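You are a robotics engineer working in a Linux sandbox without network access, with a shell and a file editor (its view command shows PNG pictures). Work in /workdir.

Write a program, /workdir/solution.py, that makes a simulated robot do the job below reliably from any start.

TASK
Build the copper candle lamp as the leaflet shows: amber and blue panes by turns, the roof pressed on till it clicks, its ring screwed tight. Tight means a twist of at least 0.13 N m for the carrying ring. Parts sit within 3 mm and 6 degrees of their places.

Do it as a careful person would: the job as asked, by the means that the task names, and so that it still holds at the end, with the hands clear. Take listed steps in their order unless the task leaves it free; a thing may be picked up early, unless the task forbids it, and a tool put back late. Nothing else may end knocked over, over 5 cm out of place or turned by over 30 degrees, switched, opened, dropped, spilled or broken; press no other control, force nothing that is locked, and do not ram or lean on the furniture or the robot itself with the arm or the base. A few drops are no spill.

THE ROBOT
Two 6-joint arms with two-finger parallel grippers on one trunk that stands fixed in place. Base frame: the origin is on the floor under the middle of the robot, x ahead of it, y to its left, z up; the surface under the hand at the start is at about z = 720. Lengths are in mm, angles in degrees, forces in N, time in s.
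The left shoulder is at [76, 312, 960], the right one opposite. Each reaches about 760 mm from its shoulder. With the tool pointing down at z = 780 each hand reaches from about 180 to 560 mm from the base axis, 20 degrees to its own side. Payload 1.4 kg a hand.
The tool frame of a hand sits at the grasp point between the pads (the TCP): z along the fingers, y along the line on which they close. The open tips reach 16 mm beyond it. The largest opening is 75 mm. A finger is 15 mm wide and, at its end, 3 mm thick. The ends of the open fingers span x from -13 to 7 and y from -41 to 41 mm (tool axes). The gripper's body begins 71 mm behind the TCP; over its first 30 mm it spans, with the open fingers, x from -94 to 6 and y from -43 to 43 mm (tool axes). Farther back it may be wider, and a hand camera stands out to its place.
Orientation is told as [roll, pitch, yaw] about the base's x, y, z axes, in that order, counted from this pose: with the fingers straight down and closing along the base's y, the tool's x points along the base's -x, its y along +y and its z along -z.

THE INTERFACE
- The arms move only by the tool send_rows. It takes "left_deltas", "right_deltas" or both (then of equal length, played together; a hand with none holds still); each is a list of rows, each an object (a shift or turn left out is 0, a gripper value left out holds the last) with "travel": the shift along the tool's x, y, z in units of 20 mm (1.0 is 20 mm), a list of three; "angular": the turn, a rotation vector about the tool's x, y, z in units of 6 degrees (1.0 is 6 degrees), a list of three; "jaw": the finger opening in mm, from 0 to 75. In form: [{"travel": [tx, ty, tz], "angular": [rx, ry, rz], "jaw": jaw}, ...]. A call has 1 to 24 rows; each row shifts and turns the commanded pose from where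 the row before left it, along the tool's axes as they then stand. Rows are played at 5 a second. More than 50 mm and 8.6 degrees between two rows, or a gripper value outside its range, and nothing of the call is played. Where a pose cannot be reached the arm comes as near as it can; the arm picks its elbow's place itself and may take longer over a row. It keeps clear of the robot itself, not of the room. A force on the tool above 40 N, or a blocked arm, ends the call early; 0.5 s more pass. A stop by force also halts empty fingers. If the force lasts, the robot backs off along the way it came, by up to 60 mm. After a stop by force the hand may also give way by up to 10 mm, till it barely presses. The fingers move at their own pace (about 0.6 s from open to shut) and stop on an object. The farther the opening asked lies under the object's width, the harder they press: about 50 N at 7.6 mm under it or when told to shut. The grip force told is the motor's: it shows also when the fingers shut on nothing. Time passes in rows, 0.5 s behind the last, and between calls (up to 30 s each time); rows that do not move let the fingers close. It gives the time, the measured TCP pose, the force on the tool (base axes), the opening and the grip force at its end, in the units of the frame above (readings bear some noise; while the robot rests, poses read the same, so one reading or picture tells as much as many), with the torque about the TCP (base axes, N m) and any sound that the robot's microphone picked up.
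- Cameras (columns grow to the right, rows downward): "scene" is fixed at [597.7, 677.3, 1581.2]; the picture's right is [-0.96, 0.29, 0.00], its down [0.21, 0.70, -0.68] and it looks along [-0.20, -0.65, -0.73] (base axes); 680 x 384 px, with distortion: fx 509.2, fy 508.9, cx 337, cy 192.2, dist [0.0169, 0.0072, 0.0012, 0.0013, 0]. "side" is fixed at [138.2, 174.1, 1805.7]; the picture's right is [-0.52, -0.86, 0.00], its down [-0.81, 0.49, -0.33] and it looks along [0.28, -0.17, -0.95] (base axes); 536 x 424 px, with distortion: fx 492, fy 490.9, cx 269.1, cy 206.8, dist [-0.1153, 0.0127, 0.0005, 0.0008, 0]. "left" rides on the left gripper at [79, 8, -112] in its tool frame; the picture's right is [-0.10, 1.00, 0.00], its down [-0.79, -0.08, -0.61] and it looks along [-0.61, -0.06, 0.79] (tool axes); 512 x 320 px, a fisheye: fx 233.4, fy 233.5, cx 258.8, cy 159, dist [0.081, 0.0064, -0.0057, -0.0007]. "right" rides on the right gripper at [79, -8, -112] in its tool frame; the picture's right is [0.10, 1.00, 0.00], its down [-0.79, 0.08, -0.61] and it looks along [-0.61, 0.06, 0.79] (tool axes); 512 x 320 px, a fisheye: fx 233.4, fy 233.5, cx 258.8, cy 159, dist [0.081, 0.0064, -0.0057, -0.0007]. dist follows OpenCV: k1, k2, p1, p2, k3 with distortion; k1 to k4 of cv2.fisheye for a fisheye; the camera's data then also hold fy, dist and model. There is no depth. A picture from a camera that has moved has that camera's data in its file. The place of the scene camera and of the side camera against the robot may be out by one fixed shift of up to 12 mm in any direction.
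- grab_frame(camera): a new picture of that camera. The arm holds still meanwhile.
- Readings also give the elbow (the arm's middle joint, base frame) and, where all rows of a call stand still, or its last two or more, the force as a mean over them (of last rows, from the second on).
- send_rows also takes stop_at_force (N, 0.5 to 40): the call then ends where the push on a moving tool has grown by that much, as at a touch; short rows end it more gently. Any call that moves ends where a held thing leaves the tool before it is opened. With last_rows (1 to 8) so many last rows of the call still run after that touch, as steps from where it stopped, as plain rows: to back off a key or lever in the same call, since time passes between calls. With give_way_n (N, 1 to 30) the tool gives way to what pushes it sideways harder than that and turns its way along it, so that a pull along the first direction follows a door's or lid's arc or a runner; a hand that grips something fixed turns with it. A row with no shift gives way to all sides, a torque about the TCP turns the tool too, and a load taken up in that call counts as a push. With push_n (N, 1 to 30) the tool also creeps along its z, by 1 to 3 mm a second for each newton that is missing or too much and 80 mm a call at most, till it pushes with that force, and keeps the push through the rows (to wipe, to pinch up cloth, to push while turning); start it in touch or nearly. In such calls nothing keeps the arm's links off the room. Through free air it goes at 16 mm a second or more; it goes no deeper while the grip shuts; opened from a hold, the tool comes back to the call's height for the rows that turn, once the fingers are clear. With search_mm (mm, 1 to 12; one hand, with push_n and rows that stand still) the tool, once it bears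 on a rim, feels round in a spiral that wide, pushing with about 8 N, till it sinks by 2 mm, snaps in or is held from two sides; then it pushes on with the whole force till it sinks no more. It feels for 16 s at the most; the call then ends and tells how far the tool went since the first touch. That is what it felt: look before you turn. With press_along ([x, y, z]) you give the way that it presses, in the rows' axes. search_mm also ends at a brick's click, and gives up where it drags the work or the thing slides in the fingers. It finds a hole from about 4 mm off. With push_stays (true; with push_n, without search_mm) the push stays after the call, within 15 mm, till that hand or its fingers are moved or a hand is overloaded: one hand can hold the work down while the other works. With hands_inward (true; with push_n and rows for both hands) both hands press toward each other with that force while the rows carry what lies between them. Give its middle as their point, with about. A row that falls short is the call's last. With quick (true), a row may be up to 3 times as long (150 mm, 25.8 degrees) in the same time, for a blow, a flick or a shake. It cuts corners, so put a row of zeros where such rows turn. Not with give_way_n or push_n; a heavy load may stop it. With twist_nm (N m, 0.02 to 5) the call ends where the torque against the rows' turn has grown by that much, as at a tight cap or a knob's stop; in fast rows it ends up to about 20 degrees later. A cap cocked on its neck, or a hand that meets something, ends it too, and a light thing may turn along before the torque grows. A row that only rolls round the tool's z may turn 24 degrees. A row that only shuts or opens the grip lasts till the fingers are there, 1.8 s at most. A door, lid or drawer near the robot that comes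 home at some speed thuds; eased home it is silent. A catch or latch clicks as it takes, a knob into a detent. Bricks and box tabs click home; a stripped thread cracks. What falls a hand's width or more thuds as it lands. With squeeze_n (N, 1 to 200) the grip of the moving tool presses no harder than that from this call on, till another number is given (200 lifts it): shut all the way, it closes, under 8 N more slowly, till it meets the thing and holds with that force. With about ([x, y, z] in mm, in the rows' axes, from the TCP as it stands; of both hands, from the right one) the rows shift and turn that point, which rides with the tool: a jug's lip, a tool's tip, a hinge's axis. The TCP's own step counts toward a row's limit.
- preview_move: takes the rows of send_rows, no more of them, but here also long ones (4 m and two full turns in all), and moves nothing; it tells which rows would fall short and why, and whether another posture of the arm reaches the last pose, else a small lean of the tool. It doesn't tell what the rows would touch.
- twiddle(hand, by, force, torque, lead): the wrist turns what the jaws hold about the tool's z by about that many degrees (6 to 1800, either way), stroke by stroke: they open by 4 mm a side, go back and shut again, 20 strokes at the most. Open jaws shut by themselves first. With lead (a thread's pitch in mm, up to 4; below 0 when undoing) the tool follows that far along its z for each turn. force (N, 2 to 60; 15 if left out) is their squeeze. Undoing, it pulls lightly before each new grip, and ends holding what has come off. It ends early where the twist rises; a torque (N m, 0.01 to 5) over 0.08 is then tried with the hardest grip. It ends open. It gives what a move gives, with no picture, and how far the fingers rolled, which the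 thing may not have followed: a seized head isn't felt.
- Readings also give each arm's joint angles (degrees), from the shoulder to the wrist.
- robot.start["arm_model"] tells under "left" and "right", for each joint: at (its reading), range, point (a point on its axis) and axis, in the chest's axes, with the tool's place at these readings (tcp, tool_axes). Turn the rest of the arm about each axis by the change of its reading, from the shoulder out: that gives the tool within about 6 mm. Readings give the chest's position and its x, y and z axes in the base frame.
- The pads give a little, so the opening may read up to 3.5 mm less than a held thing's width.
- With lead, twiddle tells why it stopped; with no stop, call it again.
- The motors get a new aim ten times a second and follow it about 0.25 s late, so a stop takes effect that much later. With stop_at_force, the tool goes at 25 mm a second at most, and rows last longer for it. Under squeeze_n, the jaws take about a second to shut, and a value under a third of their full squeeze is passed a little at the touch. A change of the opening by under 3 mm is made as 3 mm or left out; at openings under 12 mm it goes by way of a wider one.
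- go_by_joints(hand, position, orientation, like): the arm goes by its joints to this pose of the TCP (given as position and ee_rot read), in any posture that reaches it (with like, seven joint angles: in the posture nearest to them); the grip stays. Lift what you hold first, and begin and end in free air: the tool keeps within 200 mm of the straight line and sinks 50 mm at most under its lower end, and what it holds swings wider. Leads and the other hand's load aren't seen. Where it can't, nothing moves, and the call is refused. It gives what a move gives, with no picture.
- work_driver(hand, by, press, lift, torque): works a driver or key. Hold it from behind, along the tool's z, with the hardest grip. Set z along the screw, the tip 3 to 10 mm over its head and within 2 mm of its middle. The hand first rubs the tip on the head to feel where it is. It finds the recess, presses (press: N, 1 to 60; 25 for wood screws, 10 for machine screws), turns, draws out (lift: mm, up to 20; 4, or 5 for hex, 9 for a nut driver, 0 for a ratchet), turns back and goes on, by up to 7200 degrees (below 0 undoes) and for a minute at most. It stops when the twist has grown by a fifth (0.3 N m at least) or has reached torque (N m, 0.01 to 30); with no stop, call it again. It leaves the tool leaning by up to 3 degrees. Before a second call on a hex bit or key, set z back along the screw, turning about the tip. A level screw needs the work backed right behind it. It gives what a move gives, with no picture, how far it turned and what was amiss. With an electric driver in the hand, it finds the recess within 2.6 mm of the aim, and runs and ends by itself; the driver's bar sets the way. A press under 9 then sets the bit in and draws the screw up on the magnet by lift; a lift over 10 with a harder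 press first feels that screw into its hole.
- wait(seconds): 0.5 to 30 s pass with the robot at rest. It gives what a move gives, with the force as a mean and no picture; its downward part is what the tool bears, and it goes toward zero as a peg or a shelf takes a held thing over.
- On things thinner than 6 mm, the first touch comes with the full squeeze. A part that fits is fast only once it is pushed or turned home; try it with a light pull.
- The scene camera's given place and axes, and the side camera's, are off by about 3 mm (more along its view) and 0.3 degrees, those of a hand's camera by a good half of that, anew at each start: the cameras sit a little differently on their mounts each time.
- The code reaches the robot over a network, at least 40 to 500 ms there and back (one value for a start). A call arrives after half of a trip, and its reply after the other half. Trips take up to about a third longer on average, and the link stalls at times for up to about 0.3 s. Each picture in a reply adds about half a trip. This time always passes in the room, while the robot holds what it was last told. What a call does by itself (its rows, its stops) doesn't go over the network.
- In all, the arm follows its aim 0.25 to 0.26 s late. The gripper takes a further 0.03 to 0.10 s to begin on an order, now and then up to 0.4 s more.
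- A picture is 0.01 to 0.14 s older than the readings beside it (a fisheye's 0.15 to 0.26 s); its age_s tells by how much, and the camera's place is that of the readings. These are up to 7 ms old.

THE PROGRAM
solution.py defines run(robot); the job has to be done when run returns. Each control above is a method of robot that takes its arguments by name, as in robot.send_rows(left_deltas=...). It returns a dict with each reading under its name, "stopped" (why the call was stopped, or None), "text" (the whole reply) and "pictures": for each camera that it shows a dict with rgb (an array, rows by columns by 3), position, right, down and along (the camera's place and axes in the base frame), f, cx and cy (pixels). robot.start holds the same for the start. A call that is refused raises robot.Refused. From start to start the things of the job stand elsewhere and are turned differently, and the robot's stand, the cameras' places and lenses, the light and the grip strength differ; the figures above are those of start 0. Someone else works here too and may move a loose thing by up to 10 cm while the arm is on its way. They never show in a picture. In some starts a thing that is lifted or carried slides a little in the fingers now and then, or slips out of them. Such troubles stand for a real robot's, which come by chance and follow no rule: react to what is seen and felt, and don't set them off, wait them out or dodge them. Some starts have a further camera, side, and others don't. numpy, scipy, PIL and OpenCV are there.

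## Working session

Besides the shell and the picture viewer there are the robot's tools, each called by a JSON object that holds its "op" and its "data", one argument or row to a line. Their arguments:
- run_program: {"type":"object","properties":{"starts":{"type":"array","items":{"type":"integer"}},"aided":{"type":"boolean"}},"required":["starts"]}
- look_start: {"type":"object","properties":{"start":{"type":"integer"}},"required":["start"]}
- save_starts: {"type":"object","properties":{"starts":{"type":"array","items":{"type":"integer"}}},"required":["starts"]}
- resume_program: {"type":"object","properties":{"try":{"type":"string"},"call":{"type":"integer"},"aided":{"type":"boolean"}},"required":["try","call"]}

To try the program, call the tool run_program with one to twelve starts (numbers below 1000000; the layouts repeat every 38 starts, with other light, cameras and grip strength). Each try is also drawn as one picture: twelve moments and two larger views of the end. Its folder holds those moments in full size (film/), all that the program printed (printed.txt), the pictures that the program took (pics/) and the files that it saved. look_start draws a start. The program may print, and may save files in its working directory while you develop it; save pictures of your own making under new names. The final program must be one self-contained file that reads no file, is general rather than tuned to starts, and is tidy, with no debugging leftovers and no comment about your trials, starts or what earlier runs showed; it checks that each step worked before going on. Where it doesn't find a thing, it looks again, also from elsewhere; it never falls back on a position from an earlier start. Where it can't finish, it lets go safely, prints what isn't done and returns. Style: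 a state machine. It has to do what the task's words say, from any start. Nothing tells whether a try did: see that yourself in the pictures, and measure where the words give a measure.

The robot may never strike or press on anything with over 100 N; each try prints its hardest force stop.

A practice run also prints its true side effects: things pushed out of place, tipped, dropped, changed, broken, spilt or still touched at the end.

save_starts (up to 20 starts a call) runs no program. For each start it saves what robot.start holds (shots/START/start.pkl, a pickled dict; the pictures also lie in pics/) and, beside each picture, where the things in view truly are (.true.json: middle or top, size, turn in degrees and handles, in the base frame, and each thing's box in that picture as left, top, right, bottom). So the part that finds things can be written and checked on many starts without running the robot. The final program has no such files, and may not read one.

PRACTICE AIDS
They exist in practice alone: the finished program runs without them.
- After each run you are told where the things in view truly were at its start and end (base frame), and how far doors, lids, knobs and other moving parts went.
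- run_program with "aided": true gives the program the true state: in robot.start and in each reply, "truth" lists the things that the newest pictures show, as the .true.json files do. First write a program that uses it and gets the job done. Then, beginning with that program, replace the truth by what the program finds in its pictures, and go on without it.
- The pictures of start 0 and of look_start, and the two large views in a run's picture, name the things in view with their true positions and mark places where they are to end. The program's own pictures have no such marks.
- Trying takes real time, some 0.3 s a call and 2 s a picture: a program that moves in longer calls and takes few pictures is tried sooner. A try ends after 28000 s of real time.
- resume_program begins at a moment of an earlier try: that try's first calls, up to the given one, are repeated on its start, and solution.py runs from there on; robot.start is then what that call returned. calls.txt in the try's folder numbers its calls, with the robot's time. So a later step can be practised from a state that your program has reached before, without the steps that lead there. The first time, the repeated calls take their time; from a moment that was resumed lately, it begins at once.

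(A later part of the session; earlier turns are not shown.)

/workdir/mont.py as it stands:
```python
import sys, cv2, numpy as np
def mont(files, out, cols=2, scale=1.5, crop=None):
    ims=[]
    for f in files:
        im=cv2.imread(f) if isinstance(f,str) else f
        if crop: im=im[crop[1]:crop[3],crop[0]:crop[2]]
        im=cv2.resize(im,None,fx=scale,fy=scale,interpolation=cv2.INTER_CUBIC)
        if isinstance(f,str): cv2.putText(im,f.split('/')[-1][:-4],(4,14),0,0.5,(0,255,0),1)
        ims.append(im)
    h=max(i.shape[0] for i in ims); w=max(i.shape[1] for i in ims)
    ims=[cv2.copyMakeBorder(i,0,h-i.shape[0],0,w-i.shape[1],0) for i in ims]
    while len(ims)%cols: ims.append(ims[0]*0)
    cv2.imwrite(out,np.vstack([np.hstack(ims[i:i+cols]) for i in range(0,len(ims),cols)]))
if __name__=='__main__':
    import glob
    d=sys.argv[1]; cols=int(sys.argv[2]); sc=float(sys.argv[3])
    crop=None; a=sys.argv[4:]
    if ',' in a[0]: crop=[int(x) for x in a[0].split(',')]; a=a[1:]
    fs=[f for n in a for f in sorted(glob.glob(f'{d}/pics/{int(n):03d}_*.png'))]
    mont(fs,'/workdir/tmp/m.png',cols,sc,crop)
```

View /workdir/tmp/m.png

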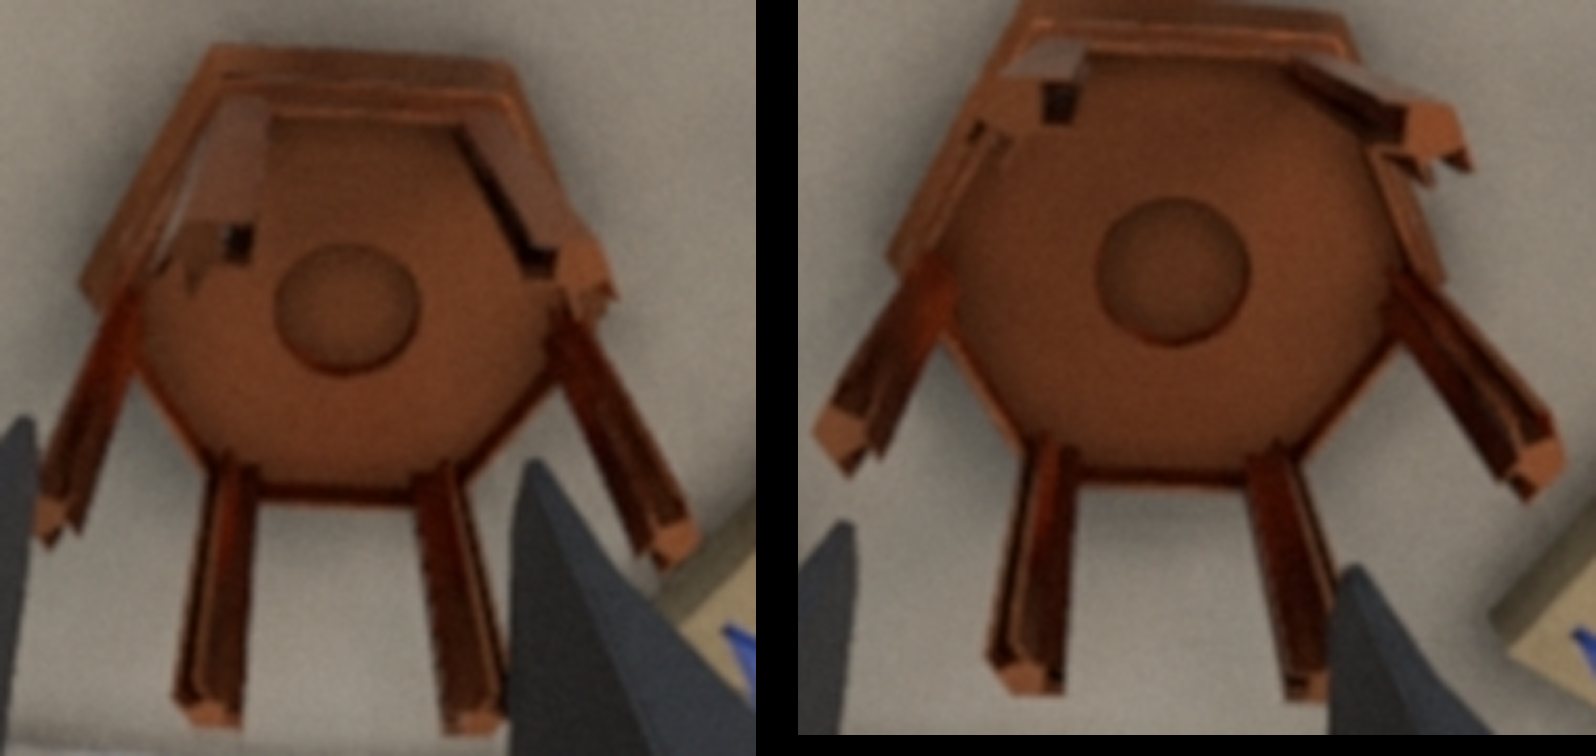

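View /workdir/tmp/m2.png

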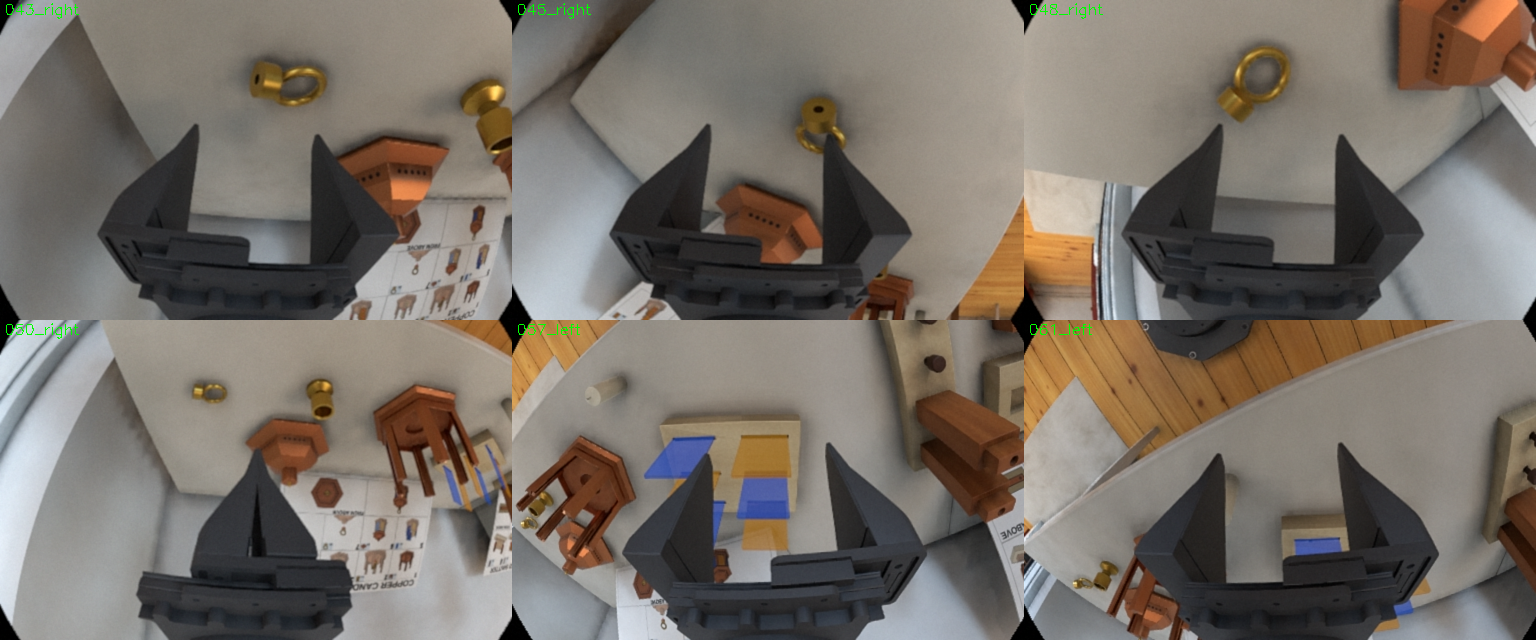

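```bash
cd /workdir
python3 - <<'EOF'
import pickle, numpy as np
np.set_printoptions(precision=2,suppress=True)
for s in (0,1,8,17,33):
  d=pickle.load(open(f'/workdir/shots/{s}/start.pkl','rb'))
  print(d['chest position'],d['chest axes'])
  for h in ('left','right'):
    m=d['arm_model'][h]; P=np.array(m['point']);A=np.array(m['axis']);T=np.array(m['tool_axes']);tcp=np.array(m['tcp'])
    # wrist centre: closest point between axes 6 and 7
    a,b=A[5],A[6]; t=np.linalg.lstsq(np.c_[a,-b],P[6]-P[5],rcond=None)[0]; W=P[5]+t[0]*a
    rad=np.r_[(P[1]-P[0])[:2],0]; r0=np.linalg.norm(rad); rad/=r0
    pl=lambda v: np.array([v@rad,v[2]])
    u=pl(P[3]-P[1]); f=pl(P[4]-P[3]); w=pl(W-P[4])
    ang=lambda v: np.degrees(np.arctan2(v[0],v[1]))
    q=m['at']
    cam=d['pictures'][h]
    from scipy.spatial.transform import Rotation as Rot
    R=Rot.from_euler('xyz',d[h+'_ee_rot'],degrees=True).as_matrix()@np.diag([-1.,1,-1])
    print(s,h,'r0 %.1f u %.1f f %.1f w %.1f'%(r0,np.linalg.norm(u),np.linalg.norm(f),np.linalg.norm(w)),'offs %.2f %.2f %.2f'%(ang(u)-q[1],ang(f)-q[1]-q[3],(ang(w)-q[1]-q[3]-q[4]+180)%360-180),'W in tool',T@(W-tcp),'ax7',T@b,'cam',R.T@(cam['position']-d[h+'_position']),R.T@cam['along'],cam['f'],cam['cx'],cam['rgb'].shape)
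EOF
```

```text
[0.1, 0.0, 959.9] [[1.0, -0.0004, 0.0], [0.0004, 1.0, 0.0], [0.0, 0.0, 1.0]]
0 left r0 20.0 u 264.0 f 252.2 w 73.9 offs 0.01 -13.75 0.01 W in tool [ -43.95   -0.01 -166.35] ax7 [-0.  0. -1.] cam [  79.87    7.19 -112.42] [-0.61 -0.06  0.79] 233.4 258.8 (320, 512, 3)
0 right r0 20.1 u 264.0 f 252.3 w 74.1 offs -0.02 -13.77 0.04 W in tool [ -43.97   -0.05 -166.26] ax7 [ 0. -0.  1.] cam [  78.63   -7.93 -112.88] [-0.61  0.06  0.79] 233.4 258.8 (320, 512, 3)
[0.1, -0.0, 960.1] [[1.0, -0.0004, 0.0], [0.0004, 1.0, 0.0], [0.0, 0.0, 1.0]]
1 left r0 20.0 u 264.0 f 252.3 w 73.9 offs -0.01 -13.74 0.04 W in tool [ -44.01   -0.01 -166.31] ax7 [ 0. -0. -1.] cam [  78.76    8.27 -112.61] [-0.61 -0.06  0.79] 233.4 258.8 (320, 512, 3)
1 right r0 20.0 u 264.0 f 252.3 w 74.0 offs 0.00 -13.78 0.04 W in tool [ -43.99   -0.01 -166.35] ax7 [0. 0. 1.] cam [  79.04   -7.82 -112.79] [-0.61  0.06  0.79] 233.4 258.8 (320, 512, 3)
[-0.1, -0.0, 960.2] [[1.0, -0.0004, 0.0], [0.0004, 1.0, 0.0], [0.0, 0.0, 1.0]]
8 left r0 19.9 u 264.0 f 252.2 w 74.0 offs 0.00 -13.77 -0.02 W in tool [ -44.01   -0.02 -166.28] ax7 [ 0.  0. -1.] cam [  78.87    7.19 -112.59] [-0.61 -0.06  0.79] 233.4 258.8 (320, 512, 3)
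8 right r0 20.0 u 264.0 f 252.2 w 74.0 offs -0.01 -13.74 0.01 W in tool [ -44.03    0.01 -166.25] ax7 [-0. -0.  1.] cam [  78.86   -8.   -113.26] [-0.61  0.06  0.79] 233.4 258.8 (320, 512, 3)
[-0.0, -0.1, 960.0] [[1.0, -0.0004, 0.0], [0.0004, 1.0, 0.0], [0.0, 0.0, 1.0]]
17 left r0 20.0 u 264.0 f 252.2 w 74.0 offs 0.01 -13.76 0.02 W in tool [ -43.96    0.01 -166.27] ax7 [ 0. -0. -1.] cam [  79.56    7.21 -112.73] [-0.61 -0.06  0.79] 233.4 258.8 (320, 512, 3)
17 right r0 20.0 u 264.0 f 252.3 w 73.9 offs -0.02 -13.76 -0.03 W in tool [ -44.05   -0.02 -166.4 ] ax7 [0. 0. 1.] cam [  79.05   -8.   -112.8 ] [-0.61  0.06  0.79] 233.4 258.8 (320, 512, 3)
[0.1, -0.0, 960.0] [[1.0, 0.0, 0.0], [0.0, 1.0, 0.0], [0.0, 0.0, 1.0]]
33 left r0 20.0 u 264.0 f 252.3 w 74.0 offs -0.01 -13.77 -0.04 W in tool [ -44.08   -0.08 -166.4 ] ax7 [-0. -0. -1.] cam [  78.74    7.38 -112.84] [-0.61 -0.06  0.79] 233.4 258.8 (320, 512, 3)
33 right r0 20.0 u 264.0 f 252.2 w 74.0 offs 0.00 -13.76 -0.06 W in tool [ -44.      0.01 -166.34] ax7 [-0. -0.  1.] cam [  78.96   -7.4  -112.9 ] [-0.61  0.06  0.79] 233.4 258.8 (320, 512, 3)
```

```bash
cd /workdir; cat > dev.py <<'EOF'
import pickle, numpy as np, cv2
from scipy.spatial.transform import Rotation as Rot
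np.set_printoptions(precision=2,suppress=True,linewidth=160)
R0=np.diag([-1.,1,-1])
def rot(e): return Rot.from_euler('xyz',e,degrees=True).as_matrix()@R0
def eul(R): return Rot.from_matrix(R@R0).as_euler('xyz',degrees=True)
def rv2m(v): return Rot.from_rotvec(v,degrees=True).as_matrix()
def m2rv(R): return Rot.from_matrix(R).as_rotvec(degrees=True)
def Rz(a): return rv2m([0,0,a])
SH={'left':np.array([60.,300,960]),'right':np.array([60.,-300,960])}
LO=np.array([-148,-88,2,-88,-88,-118.]); HI=np.array([148,118,175,88,88,118.])
def ik(h,p,R):
    W=np.asarray(p)+R@[-44,0,-166.3]-SH[h]
    hd=np.arctan2(W[1],W[0]); rad=np.array([np.cos(hd),np.sin(hd),0]); tan=np.array([-rad[1],rad[0],0])
    z=R[:,2]; psi=np.arctan2(z@rad,z[2])%(2*np.pi); side=np.arcsin(np.clip(z@tan,-1,1))
    r=np.hypot(W[0],W[1])-20-74*np.sin(psi); u=W[2]-74*np.cos(psi); D=np.hypot(r,u)
    c=(264**2+D*D-252.25**2)/(2*264*D)
    if abs(c)>1: return None
    a2=np.arctan2(r,u)-np.arccos(c); af=np.arctan2(r-264*np.sin(a2),u-264*np.cos(a2))
    q4=af-a2+np.radians(13.76)
    xr=np.cos(psi)*rad-np.sin(psi)*np.array([0,0,1.])
    roll=np.arctan2(np.cross(xr,R[:,0])@z,xr@R[:,0])
    return np.degrees([hd,a2,q4,psi-a2-q4,side,roll])
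def fk(h,q):
    hd,a2,q4,q5,side,roll=np.radians(q)
    rad=np.array([np.cos(hd),np.sin(hd),0]); tan=np.array([-rad[1],rad[0],0]); up=np.array([0,0,1.])
    d=lambda a: np.sin(a)*rad+np.cos(a)*up
    psi=a2+q4+q5
    W=SH[h]+20*rad+264*d(a2)+252.25*d(a2+q4-np.radians(13.76))+74*d(psi)
    z=np.cos(side)*d(psi)+np.sin(side)*tan; xr=np.cos(psi)*rad-np.sin(psi)*up
    x=np.cos(roll)*xr+np.sin(roll)*np.cross(z,xr)
    R=np.c_[x,np.cross(z,x),z]
    return W-R@[-44,0,-166.3],R
def margin(h,p,R):
    q=ik(h,p,R)
    return -99 if q is None else min((q-LO).min(),(HI-q).min())
class Cam:
    def __init__(s,pic):
        s.pos=np.array(pic['position'],float)
        u,_,vt=np.linalg.svd(np.c_[pic['right'],pic['down'],pic['along']]); s.R=u@vt
        s.f=np.array([pic['f'],pic['fy']]); s.c=np.array([pic['cx'],pic['cy']]); s.d=np.array(pic['dist']); s.fish=pic['model']=='fisheye'
        s.rgb=pic.get('rgb')
    def pix(s,X):
        X=np.asarray(X,float)
        if s.fish:
            r=np.hypot(X[...,0],X[...,1])+1e-9; t=np.arctan2(r,X[...,2]); t2=t*t; k=s.d
            m=X[...,:2]*(t*(1+t2*(k[0]+t2*(k[1]+t2*(k[2]+t2*k[3]))))/r)[...,None]
        else:
            x=X[...,0]/X[...,2]; y=X[...,1]/X[...,2]; r2=x*x+y*y; k1,k2,p1,p2,k3=s.d
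            g=1+r2*(k1+r2*(k2+r2*k3))
            m=np.stack([x*g+2*p1*x*y+p2*(r2+2*x*x),y*g+p1*(r2+2*y*y)+2*p2*x*y],-1)
        return m*s.f+s.c
    def proj(s,P): return s.pix((np.asarray(P,float)-s.pos)@s.R)
    def rayc(s,uv):
        m=(np.asarray(uv,float)-s.c)/s.f
        if s.fish:
            td=np.linalg.norm(m,axis=-1)+1e-9; t=td.copy(); k=s.d
            for _ in range(12):
                t2=t*t; t=td/(1+t2*(k[0]+t2*(k[1]+t2*(k[2]+t2*k[3]))))
            return np.concatenate([m*(np.sin(t)/td)[...,None],np.cos(t)[...,None]],-1)
        x=m.copy()
        for _ in range(12):
            X=np.concatenate([x,np.ones_like(x[...,:1])],-1); x=x+m-(s.pix(X)-s.c)/s.f
        X=np.concatenate([x,np.ones_like(x[...,:1])],-1); return X/np.linalg.norm(X,axis=-1,keepdims=True)
    def ray(s,uv): return s.rayc(uv)@s.R.T
    def onz(s,uv,z):
        d=s.ray(uv); return s.pos+d*((z-s.pos[2])/d[...,2])[...,None]
class Bot:
    def __init__(s,robot):
        s.r=robot; s.o=robot.start; s.log=[]; s.cmd={h:s.pose(h) for h in SH}
    def pose(s,h): return np.array(s.o[h+'_position']),rot(s.o[h+'_ee_rot'])
    def rows(s,h,p,R,jaw=None,step=30,ang=7):
        p0,Ra=s.cmd[h]; p=np.array(p,float); rv=m2rv(Ra.T@R)
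        n=int(max(1,np.ceil(np.linalg.norm(p-p0)/step),np.ceil(np.linalg.norm(rv)/ang)))
        rows=[];Rc=Ra
        for i in range(n):
            r={'travel':list(Rc.T@(p-p0)/n/20),'angular':list(rv/n/6)}
            if jaw is not None: r['jaw']=jaw
            rows.append(r); Rc=Rc@rv2m(rv/n)
        s.cmd[h]=(p,R); return rows
    def send(s,h,rows,**kw):
        for i in range(0,len(rows),24):
            s.o=s.r.send_rows(**{h+'_deltas':rows[i:i+24]},**kw)
            if s.o['stopped']: print('STOP',s.o['stopped']); break
        return s.o
    def move(s,h,p,R,jaw=None,step=30,ang=7,quiet=False,**kw):
        if np.ndim(R)==1: R=rot(R)
        m=margin(h,p,R)
        if m<0.5: print('UNREACHABLE',h,p,eul(R),ik(h,p,R)); return None
        s.send(h,s.rows(h,p,R,jaw,step,ang),**kw)
        pm,Rm=s.pose(h)
        if not quiet: print(h,np.array(p),eul(R).round(),'err',pm-p,m2rv(Rm@R.T),'F',s.o[h+'_force'],'t',s.o['clock'])
        if s.o['stopped'] or np.linalg.norm(pm-p)>12: s.cmd[h]=(pm,Rm)
        return s.o
    def jaw(s,h,w,**kw): return s.send(h,[{'jaw':w}],**kw)
    def grab(s,c,tag=''):
        o=s.r.grab_frame(camera=c); pic=o['pictures'][c]
        s.log.append(dict(cam=c,tag=tag,pic=pic,state={k:v for k,v in s.o.items() if k not in('pictures','text','arm_model')},truth=o.get('truth')))
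        return Cam(pic)
    def save(s): pickle.dump(s.log,open('log.pkl','wb'))
def truth(o,name): return [t for t in o['truth'] if t['name']==name]
def look_pose(h,target,dist,azim,elev,roll=0):
    """tool pose that puts the hand camera at dist from target, looking at it"""
    cy=8 if h=='left' else -8
    v=-np.array([np.cos(np.radians(elev))*np.cos(np.radians(azim)),np.cos(np.radians(elev))*np.sin(np.radians(azim)),np.sin(np.radians(elev))])
    R=Rz(azim+180)@rot([0,elev-roll-90+25,0])
    return np.asarray(target)-v*dist-R@[79,cy,-112],R
EOF
cat > solution.py <<'EOF'
import sys; sys.path.insert(0,'/workdir')
from dev import *
def run(robot):
    b=Bot(robot); h='right'
    P=np.array([400,-130,900.]); R=rot([0,0,0])
    b.move(h,P,R)
    for ax in range(3):
        print('axis',ax); out=[]
        for d in [1]*6+[-1]*10+[1]*4:
            P[ax]+=d; b.move(h,P,R,quiet=True); pm,Rm=b.pose(h)
            print(P,pm-P,m2rv(Rm@R.T),b.o[h+'_force'])
    o=robot.wait(seconds=3); print(o[h+'_position'],o[h+'_force'])
    b.save()
EOF
python3 -c "
from dev import *
d=pickle.load(open('shots/0/start.pkl','rb'))
for h in SH:
    p=np.array(d[h+'_position']);R=rot(d[h+'_ee_rot']); q=ik(h,p,R); print(q,d[h+'_joint angles'],fk(h,q)[0]-p)
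"
```

```text
[37.03 25.1  80.15 74.33  0.56 36.73] [-37.1, 25.0, 0.0, 80.2, 74.3, 90.6, -36.8] [ 0.  0. -0.]
[21.86 21.95 84.61 73.24  0.24 21.66] [21.9, 22.0, 0.0, 84.6, 73.2, 89.7, 21.6] [ 0.  0. -0.]
```

{"op": "run_program", "data": {
  "starts": [0]
}}

```text
start 0: the program ran to its end; ended at 58 s after 62 calls; force stops 0; side effects: none; picture: runs/004_start0/film.png
truly, at the start (base frame, mm): copper frame middle [460.0, -56.0, 780.0], turned -146.0 degrees; candle holder middle [440.0, -229.0, 743.0], turned 93.0 degrees; short candle middle [370.0, 97.0, 750.0], turned 65.0 degrees; amber pane middle [509.0, 236.0, 777.0], turned -113.0 degrees; blue pane middle [474.0, 157.0, 777.0], turned -113.0 degrees; amber pane middle [520.0, 137.0, 777.0], turned -113.0 degrees; blue pane middle [554.0, 216.0, 777.0], turned -113.0 degrees; amber pane middle [600.0, 196.0, 777.0], turned -113.0 degrees; blue pane middle [566.0, 117.0, 777.0], turned -113.0 degrees; copper roof middle [572.0, -253.0, 765.0], turned -90.0 degrees; carrying ring middle [460.0, -386.0, 728.0], turned 161.0 degrees; button peg middle [440.0, 440.0, 748.0], turned 180.0 degrees; button peg middle [490.0, 440.0, 748.0], turned 180.0 degrees; cedar rail middle [545.0, 440.0, 801.0], turned -90.0 degrees; drilled stile middle [390.0, 700.0, 738.0], turned -90.0 degrees; rail rack middle [525.0, 440.0, 733.0], turned -90.0 degrees
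truly, at the end (base frame, mm): copper frame middle [460.0, -56.0, 780.0], turned -146.0 degrees; candle holder middle [440.0, -229.0, 743.0], turned 93.0 degrees; short candle middle [370.0, 97.0, 750.0], turned 65.0 degrees; amber pane middle [509.0, 236.0, 777.0], turned -113.0 degrees; blue pane middle [474.0, 157.0, 777.0], turned -113.0 degrees; amber pane middle [520.0, 137.0, 777.0], turned -113.0 degrees; blue pane middle [554.0, 216.0, 777.0], turned -113.0 degrees; amber pane middle [600.0, 196.0, 777.0], turned -113.0 degrees; blue pane middle [566.0, 117.0, 777.0], turned -113.0 degrees; copper roof middle [572.0, -253.0, 765.0], turned -90.0 degrees; carrying ring middle [460.0, -386.0, 728.0], turned 161.0 degrees; button peg middle [440.0, 440.0, 748.0], turned 180.0 degrees; button peg middle [490.0, 440.0, 748.0], turned 180.0 degrees; cedar rail middle [545.0, 440.0, 801.0], turned -90.0 degrees; drilled stile middle [390.0, 700.0, 738.0], turned -90.0 degrees; rail rack middle [525.0, 440.0, 733.0], turned -90.0 degrees
]
[ 400. -124.  900.] [-0.1 -0.5  0.6] [ 0.2 -0.2  0.3] [-3.8, -2.5, -0.3]
[ 400. -125.  900.] [0.2 0.4 1.1] [ 0.2 -0.2  0.3] [-2.9, -1.3, 0.1]
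[ 400. -126.  900.] [0.7 0.4 1. ] [ 0.2 -0.2  0.2] [0.1, -0.4, 0.9]
[ 400. -127.  900.] [0.7 0.9 0.5] [ 0.2 -0.1  0.1] [0.6, 1.1, -0.2]
[ 400. -128.  900.] [0.3 1.1 0. ] [0.2 0.  0.1] [1.0, 0.7, 0.5]
[ 400. -129.  900.] [0.5 0.8 0.2] [ 0.1 -0.  -0.1] [3.6, 2.2, 1.0]
[ 400. -130.  900.] [-0.1  0.9 -0.7] [ 0.1  0.2 -0.2] [1.2, 1.6, 0.3]
[ 400. -131.  900.] [ 0.   1.  -1.1] [ 0.   0.2 -0.2] [1.9, 1.9, -0.2]
[ 400. -132.  900.] [-0.2  1.1 -0.8] [ 0.   0.2 -0.2] [2.9, 2.2, -0.7]
[ 400. -133.  900.] [-0.5  1.  -1.8] [ 0.   0.3 -0.2] [3.2, 1.9, -0.2]
[ 400. -134.  900.] [-1.1  1.  -1.6] [ 0.   0.3 -0.2] [2.5, 0.5, 0.6]
[ 400. -133.  900.] [-1.2  0.5 -1.6] [ 0.   0.3 -0.1] [-0.6, -0.5, -1.5]
[ 400. -132.  900.] [-1.4  0.3 -1.3] [ 0.   0.3 -0.1] [-1.9, 0.0, -1.6]
[ 400. -131.  900.] [ 0.1  0.5 -0.4] [0.1 0.  0.1] [-2.0, -1.4, -1.2]
[ 400. -130.  900.] [ 0.   0.4 -0.1] [ 0.2 -0.1  0.1] [-2.5, -1.1, -1.0]
axis 2
[ 400. -130.  901.] [ 0.   0.5 -1. ] [ 0.2 -0.1  0.1] [-2.1, -1.0, -0.1]
[ 400. -130.  902.] [ 0.6  0.1 -0.8] [ 0.2 -0.1  0.1] [-2.2, -0.9, -1.1]
[ 400. -130.  903.] [ 0.5  0.5 -0.9] [ 0.2 -0.1  0.1] [-1.3, -1.0, -0.4]
[ 400. -130.  904.] [ 0.7  0.7 -0.6] [ 0.2 -0.2  0.1] [2.3, 1.4, -0.1]
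[ 400. -130.  905.] [ 0.3  0.5 -1.3] [ 0.2 -0.1  0.2] [-3.0, -1.6, -0.6]
[ 400. -130.  906.] [ 0.5  1.4 -0.9] [ 0.2 -0.1  0.2] [3.6, 0.4, 0.4]
[ 400. -130.  905.] [ 0.5  1.1 -0.1] [ 0.2 -0.1  0.2] [-1.6, -1.4, -0.2]
[ 400. -130.  904.] [0.6 1.1 0.6] [ 0.2 -0.1  0.1] [0.4, 1.1, -0.3]
[ 400. -130.  903.] [ 0.2 -0.2  0.8] [0.1 0.1 0.1] [1.6, 0.1, 0.7]
[ 400. -130.  902.] [-0.5 -0.3  0.4] [0.1 0.1 0.1] [2.7, 0.9, 0.7]
[ 400. -130.  901.] [-0.1 -0.6  0.5] [ 0.1  0.1 -0. ] [0.9, -0.3, 0.0]
[ 400. -130.  900.] [-0.6 -0.3  0.3] [0.1 0.1 0.1] [-2.5, -1.4, -0.5]
[ 400. -130.  899.] [-0.5 -0.4  1.3] [0.1 0.1 0.1] [-2.4, -0.6, 0.3]
[ 400. -130.  898.] [0.2 0.  1.3] [0.2 0.  0.1] [1.7, 0.9, 0.6]
[ 400. -130.  897.] [0.  0.  1.7] [0.1 0.  0.1] [0.4, 0.0, 0.9]
[ 400. -130.  896.] [-0.6 -0.1  0.4] [0.1 0.1 0.1] [2.4, -0.1, -0.3]
[ 400. -130.  897.] [-0.5 -0.6 -0.5] [ 0.1  0.2 -0. ] [0.1, -0.1, -0.3]
[ 400. -130.  898.] [ 0.7  0.1 -0.1] [ 0.2 -0.1  0.1] [-2.4, 0.0, -1.8]
[ 400. -130.  899.] [ 0.8 -0.4 -0.6] [ 0.2 -0.1  0. ] [-0.1, -0.5, -1.2]
[ 400. -130.  900.] [ 1.7 -0.4 -0.1] [ 0.2 -0.2  0. ] [2.0, 1.5, 0.6]
[401.7, -130.3, 899.9] [0.6, 0.0, 0.2]
```

```bash
cd /workdir; cat $(ls -d runs/* | tail -1)/printed.txt | head -24
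```

```text
right [ 400. -130.  900.] [0. 0. 0.] err [-0.5 -0.2  2.2] [0.1 0.1 0.4] F [-4.0, -1.8, -0.5] t 1.2
axis 0
[ 401. -130.  900.] [0.7 1.  1.5] [0.1 0.  0.3] [-3.5, -1.3, -1.1]
[ 402. -130.  900.] [0.8 1.  1.1] [0.1 0.  0.2] [-3.5, -1.9, -0.6]
[ 403. -130.  900.] [-0.1  1.   1.1] [0.1 0.  0.2] [-2.4, -1.7, -0.5]
[ 404. -130.  900.] [0.7 1.4 0.3] [ 0.1 -0.1  0.2] [-4.3, -2.2, -0.7]
[ 405. -130.  900.] [ 0.9  1.3 -0.3] [0.1 0.  0.1] [-2.2, -1.5, -0.7]
[ 406. -130.  900.] [ 0.3  0.8 -0.3] [ 0.2 -0.1  0. ] [-3.6, -1.1, -0.5]
[ 405. -130.  900.] [-0.7  0.4 -1.3] [ 0.1  0.2 -0. ] [4.2, 1.1, 0.6]
[ 404. -130.  900.] [-0.3  0.2 -1.6] [-0.   0.2  0.1] [3.9, 1.2, -0.2]
[ 403. -130.  900.] [-0.3  0.1 -1.3] [-0.   0.3  0.1] [3.7, 1.6, -0.8]
[ 402. -130.  900.] [-0.1 -0.1 -1.3] [-0.   0.3  0.1] [4.0, 0.6, 0.0]
[ 401. -130.  900.] [-0.4 -0.1 -0.9] [-0.   0.3  0.2] [3.7, 1.1, -0.1]
[ 400. -130.  900.] [ 0.3  0.2 -0.7] [-0.   0.3  0.3] [3.0, 0.6, 0.5]
[ 399. -130.  900.] [ 0.  -0.2 -0.4] [-0.   0.3  0.3] [2.9, 0.5, -0.2]
[ 398. -130.  900.] [-1.  -0.6 -0.3] [-0.   0.3  0.3] [2.9, 1.0, 0.8]
[ 397. -130.  900.] [-0.5 -0.5 -0.3] [-0.   0.3  0.3] [3.5, 0.4, 0.6]
[ 396. -130.  900.] [-0.2 -0.5 -1.6] [-0.   0.3  0.3] [3.1, 1.6, -1.0]
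[ 397. -130.  900.] [-1.2 -0.5 -1.6] [-0.   0.3  0.4] [2.7, 1.1, 1.3]
[ 398. -130.  900.] [-0.3  0.3 -0.2] [0.1 0.  0.3] [-2.1, -1.4, -0.5]
[ 399. -130.  900.] [0.  0.6 0.2] [ 0.2 -0.1  0.3] [-3.0, -1.9, -0.7]
[ 400. -130.  900.] [0.3 0.5 0. ] [ 0.2 -0.2  0.2] [-1.9, -1.0, 0.5]
axis 1
[ 400. -129.  900.] [ 0.3 -0.5  0.2] [ 0.2 -0.2  0.2] [-1.8, -1.0, -0.4]
```

```bash
cd /workdir; cat > solution.py <<'EOF'
import sys; sys.path.insert(0,'/workdir')
from dev import *
def run(robot):
    b=Bot(robot); rng=np.random.default_rng(1)
    C=np.array([460,-56,0.])
    h='right'
    poses=[]
    for yaw in (-75,-45,-15,15,45,75,105,135):
        for k in range(3):
            for _ in range(3000):
                R=Rz(yaw+rng.uniform(-10,10))@rot([rng.uniform(-10,10),rng.uniform(*[(-15,5),(5,30),(-5,25)][k]),0])
                tgt=C+[rng.uniform(-15,15),rng.uniform(-15,15),[790,800,830][k]]
                p=tgt-R@np.array([-.5,.06,.86])*rng.uniform(*[(220,270),(170,210),(130,160)][k])-R@[79,-8,-112]
                low=min((p+R@v)[2] for v in ([0,41,18],[0,-41,18],[-94,50,-71],[-94,-50,-71]))
                if low>853 and margin(h,p,R)>2: poses.append((p,R)); break
            else: print('none',yaw,k)
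    b.move(h,[340,-170,930],[0,0,-40])
    for p,R in poses:
        b.move(h,p,R); b.grab(h,'frame')
    b.move(h,[380,-200,930],[0,0,60]); b.move(h,[380,-200,930],[0,0,0])
    # look at the right hand from the left one
    b.move('left',[400,200,1000],[0,-20,-40]); b.move('left',[380,100,1000],[0,-45,-80]); b.grab('left','hand')
    b.move(h,[380,-120,930],[0,0,0]); b.grab('left','hand')
    b.jaw(h,0); b.grab('left','hand')
    b.move(h,[380,-120,930],[0,0,90]); b.grab('left','hand')
    b.jaw(h,75); b.grab('left','hand')
    b.move(h,[380,-120,930],[0,0,0])
    b.move(h,[380,-120,930],[0,0,-80]); b.grab('left','hand')
    for w in (50,25,10,0):
        b.jaw(h,w); b.grab('left','hand'); b.grab('right','jaw')
    b.save()
EOF
```

```text
(no output)
```

{"op": "run_program", "data": {
  "starts": [0]
}}

```text
start 0: the program ran to its end; ended at 60 s after 53 calls; force stops 0; side effects: none; picture: runs/005_start0/film.png
truly, at the start (base frame, mm): copper frame middle [460.0, -56.0, 780.0], turned -146.0 degrees; candle holder middle [440.0, -229.0, 743.0], turned 93.0 degrees; short candle middle [370.0, 97.0, 750.0], turned 65.0 degrees; amber pane middle [509.0, 236.0, 777.0], turned -113.0 degrees; blue pane middle [474.0, 157.0, 777.0], turned -113.0 degrees; amber pane middle [520.0, 137.0, 777.0], turned -113.0 degrees; blue pane middle [554.0, 216.0, 777.0], turned -113.0 degrees; amber pane middle [600.0, 196.0, 777.0], turned -113.0 degrees; blue pane middle [566.0, 117.0, 777.0], turned -113.0 degrees; copper roof middle [572.0, -253.0, 765.0], turned -90.0 degrees; carrying ring middle [460.0, -386.0, 728.0], turned 161.0 degrees; button peg middle [440.0, 440.0, 748.0], turned 180.0 degrees; button peg middle [490.0, 440.0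, 748.0], turned 180.0 degrees; cedar rail middle [545.0, 440.0, 801.0], turned -90.0 degrees; drilled stile middle [390.0, 700.0, 738.0], turned -90.0 degrees; rail rack middle [525.0, 440.0, 733.0], turned -90.0 degrees
truly, at the end (base frame, mm): copper frame middle [514.0, -77.0, 780.0], turned -144.0 degrees; candle holder middle [440.0, -229.0, 743.0], turned 93.0 degrees; short candle middle [370.0, 97.0, 750.0], turned 65.0 degrees; amber pane middle [509.0, 236.0, 777.0], turned -113.0 degrees; blue pane middle [474.0, 157.0, 777.0], turned -113.0 degrees; amber pane middle [520.0, 137.0, 777.0], turned -113.0 degrees; blue pane middle [554.0, 216.0, 777.0], turned -113.0 degrees; amber pane middle [600.0, 196.0, 777.0], turned -113.0 degrees; blue pane middle [566.0, 117.0, 777.0], turned -113.0 degrees; copper roof middle [572.0, -253.0, 765.0], turned -90.0 degrees; carrying ring middle [460.0, -386.0, 728.0], turned 161.0 degrees; pane rack middle [537.0, 176.0, 732.0], turned -113.0 degrees; candle lamp leaflet middle [764.0, -36.0, 853.0], turned -89.0 degrees; button peg middle [440.0, 440.0, 748.0], turned 180.0 degrees; cedar rail middle [545.0, 440.0, 801.0], turned -90.0 degrees; button peg middle [490.0, 440.0, 748.0], turned 180.0 degrees
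none -75 2
none -45 2
none -15 1
none -15 2
none 15 1
none 15 2
none 45 1
none 45 2
none 75 1
none 75 2
none 105 2
none 135 2
right [ 340 -170  930] [  0.   0. -40.] err [-0.1  0.5 -0.5] [-0.01  0.14  0.3 ] F [3.3, 1.5, 0.6] t 3.3
right [423.58  -1.95 887.15] [ -2.  -4. -68.] err [-0.58  1.65  0.65] [0.29 0.1  0.55] F [-5.0, -3.1, -1.3] t 5.4
right [455.12 -60.21 872.63] [ -5.  24. -81.] err [ 0.58 -0.69  2.57] [-0.35 -0.1  -0.19] F [-1.3, -0.4, 1.6] t 7.3
right [422.54 -30.26 891.04] [ -2.  -2. -55.] err [0.26 0.76 0.76] [ 0.25 -0.07 -0.23] F [-4.1, -2.5, -0.8] t 9.5
right [449.   -52.26 872.89] [  3.  18. -51.] err [ 0.7  -0.94  0.81] [-0.42 -0.15 -0.13] F [-5.4, -2.0, 0.4] t 11.2
right [409.89 -35.02 897.2 ] [ -1.  -3. -17.] err [-0.59  0.32 -0.6 ] [ 0.17  0.28 -0.38] F [4.8, 3.0, 1.0] t 13.4
right [413.03 -55.05 882.52] [-4. -8. 13.] err [-1.03 -0.05 -0.42] [ 0.12  0.39 -0.35] F [4.3, 2.2, 0.1] t 15.3
right [414.24 -89.29 900.17] [-9. -4. 54.] err [-0.64 -0.01 -0.57] [ 0.04  0.13 -0.17] F [3.1, 2.5, -0.1] t 17.5
right [447.   -76.79 876.48] [-7.  5. 77.] err [-0.2   1.49  0.42] [ 0.47 -0.26 -0.26] F [-3.7, -3.7, -0.9] t 19.2
right [ 477.79 -108.37  907.54] [ -9.   2. 113.] err [ 0.21 -0.63 -1.24] [-0.53  0.2  -0.28] F [2.4, 1.6, 1.1] t 21.4
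right [448.53 -50.25 873.45] [ -3.  20. 108.] err [-0.83  0.05  1.45] [ 0.37 -0.01  0.26] F [-4.0, -4.1, 0.6] t 22.9
right [488.64 -69.45 877.93] [ -5.   2. 137.] err [ 0.26 -0.15 -2.03] [-0.26  0.02 -0.4 ] F [3.2, 1.8, 0.3] t 24.9
right [454.65 -50.64 872.07] [  1.  30. 136.] err [0.65 1.54 0.03] [0.26 0.21 0.39] F [-2.6, -4.1, 1.0] t 26.8
right [ 380 -200  930] [ 0.  0. 60.] err [ 0.9 -0.7  0.4] [-0.22  0.01  0.3 ] F [2.5, 1.3, 0.9] t 30.2
right [ 380 -200  930] [0. 0. 0.] err [ 0.5  1.4 -0.3] [-0.2  0.1  0.4] F [1.6, 0.0, 0.1] t 32.6
left [ 400  200 1000] [  0. -20. -40.] err [ 0.7  1.  -1.4] [ 0.27  0.17 -0.07] F [-2.3, 0.4, -1.9] t 35.7
left [ 380  100 1000] [ -0. -45. -80.] err [-0.6  3.4 -0.2] [0.59 0.11 0.6 ] F [-2.0, 0.4, -0.4] t 37.8
right [ 380 -120  930] [0. 0. 0.] err [ 0.3 -0.3 -0.2] [ 0.1 -0.2  0.4] F [-3.8, -1.8, -1.6] t 39.4
right [ 380 -120  930] [ 0.  0. 90.] err [ 0.2  0.3 -1.3] [-0.2  0.2 -0.4] F [3.8, 1.5, 0.6] t 44.4
right [ 380 -120  930] [0. 0. 0.] err [-0.8  0.3 -0.4] [-0.1 -0.   0.4] F [-1.7, -1.2, -0.5] t 49.9
right [ 380 -120  930] [  0.   0. -80.] err [ 0.4  0.7 -0.3] [-0.1  -0.02  0.1 ] F [3.2, 1.4, 0.6] t 53.1
```

```bash
cd /workdir; ls runs/005_start0/pics/*.png | xargs -n1 basename | tr '\n' ' '; python3 -c "
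from mont import *
import pickle
L=pickle.load(open('runs/005_start0/log.pkl','rb'))
mont([l['pic']['rgb'][...,::-1] for l in L if l['tag']=='frame'],'tmp/m.png',3,1)
mont([l['pic']['rgb'][...,::-1] for l in L if l['tag']=='hand'][:9],'tmp/m2.png',3,1)
"
```

```text
000_left.png 000_right.png 000_scene.png 000_side.png 004_right.png 006_right.png 008_right.png 011_right.png 013_right.png 015_right.png 018_right.png 020_right.png 022_right.png 025_right.png 027_right.png 029_right.png 036_left.png 038_left.png 041_left.png 043_left.png 046_left.png 050_left.png 052_left.png 053_right.png 055_left.png 056_right.png 058_left.png 059_right.png 062_left.png 063_right.png 
```

View /workdir/tmp/m.png

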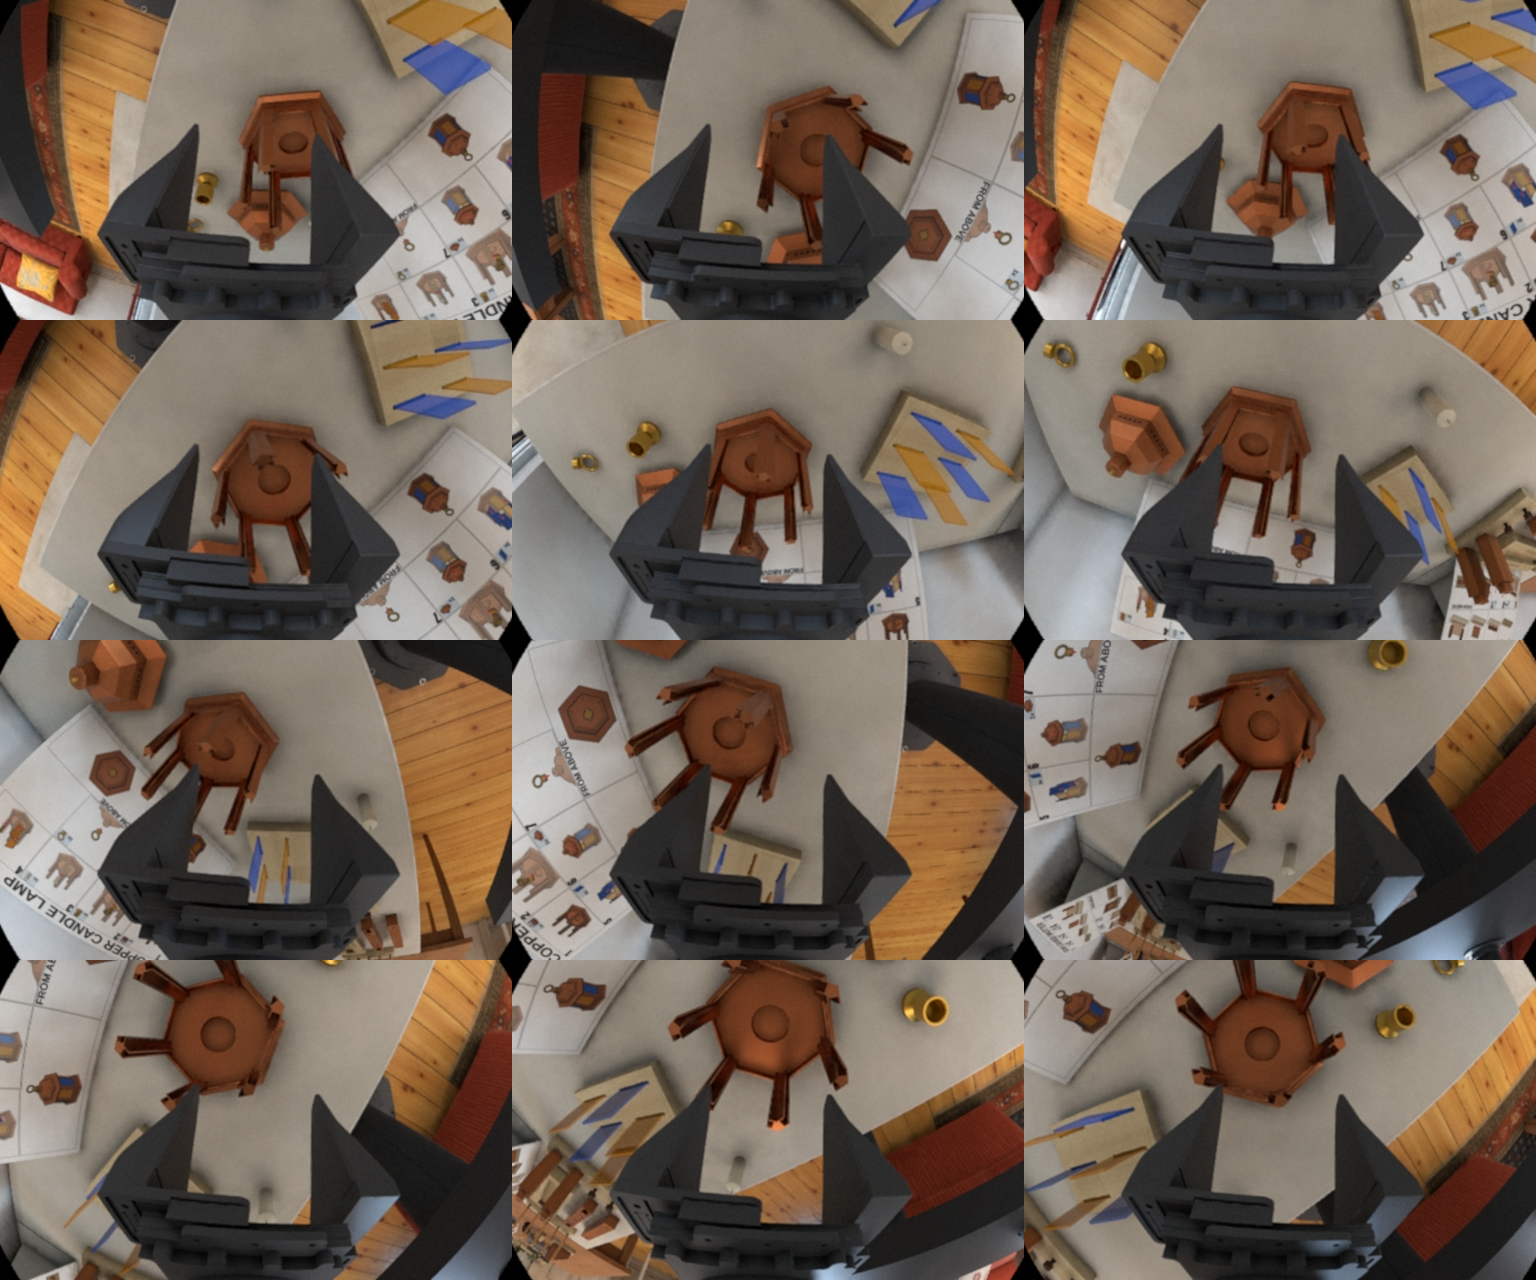

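View /workdir/tmp/m2.png

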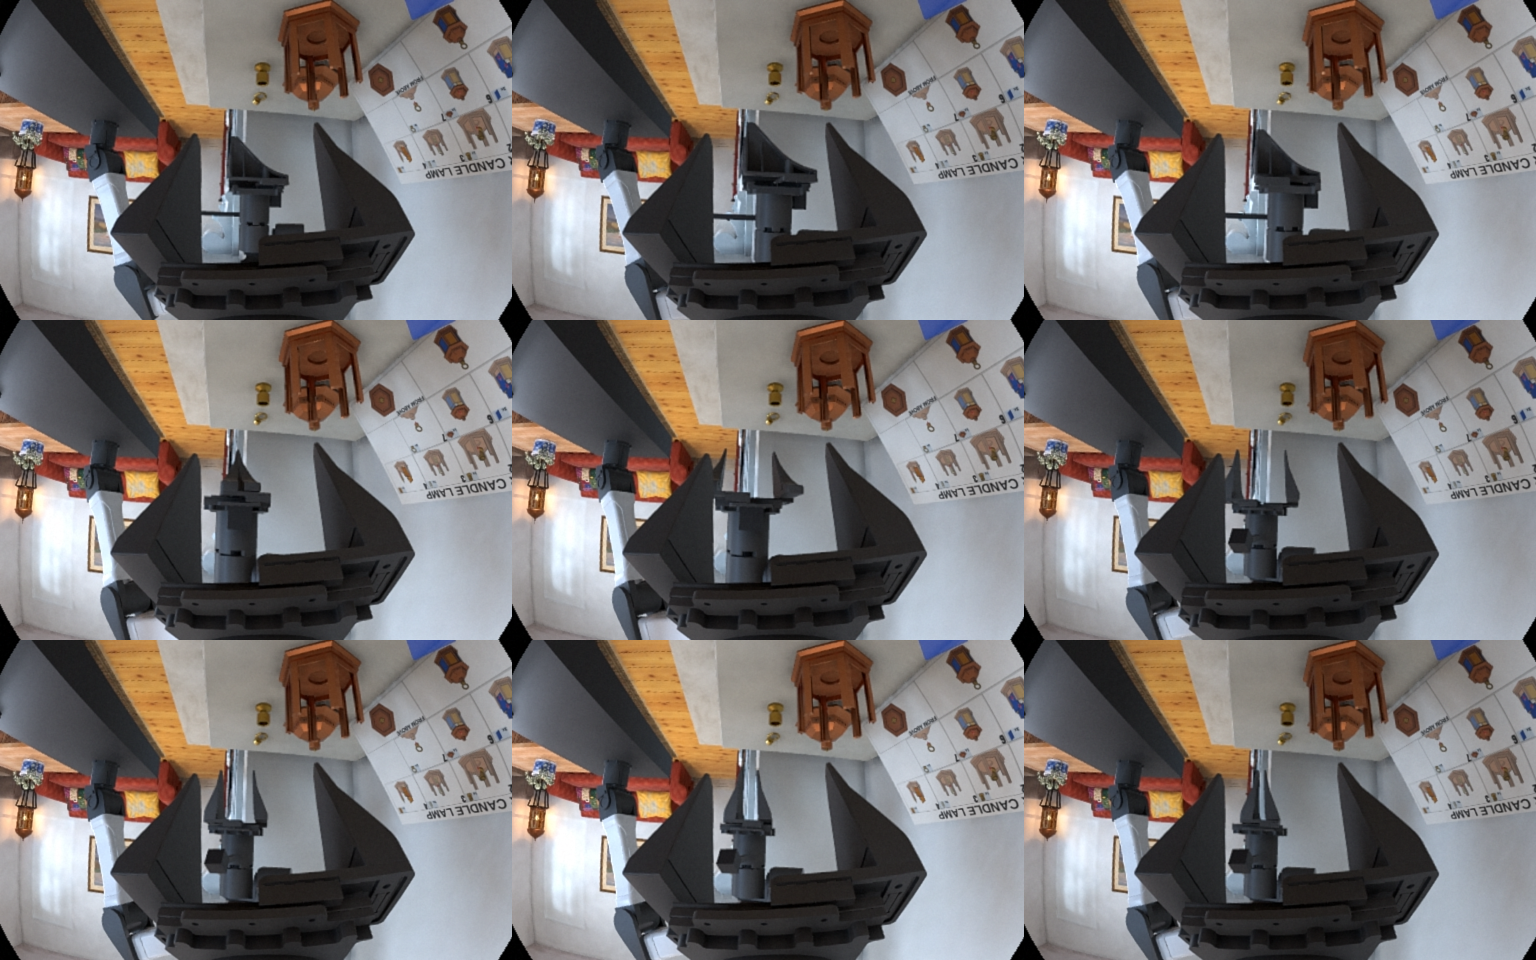

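```bash
cd /workdir; python3 -c "
from mont import *
d='runs/005_start0/pics/'
def c(f,x0,y0,x1,y1,s,g=1): 
    im=cv2.resize(cv2.imread(d+f)[y0:y1,x0:x1],None,fx=s,fy=s,interpolation=cv2.INTER_CUBIC)
    return (255*(im/255.)**g).astype(np.uint8)
mont([c('038_left.png',200,110,330,270,3.6,.6),c('046_left.png',190,110,320,270,3.6,.6),c('062_left.png',180,110,310,270,3.6,.6)],'tmp/m.png',3,1)
mont([c('006_right.png',235,75,415,245,4.3,.7),c('029_right.png',140,0,320,170,4.3,.7)],'tmp/m2.png',2,1)
"
```

```text
(no output)
```

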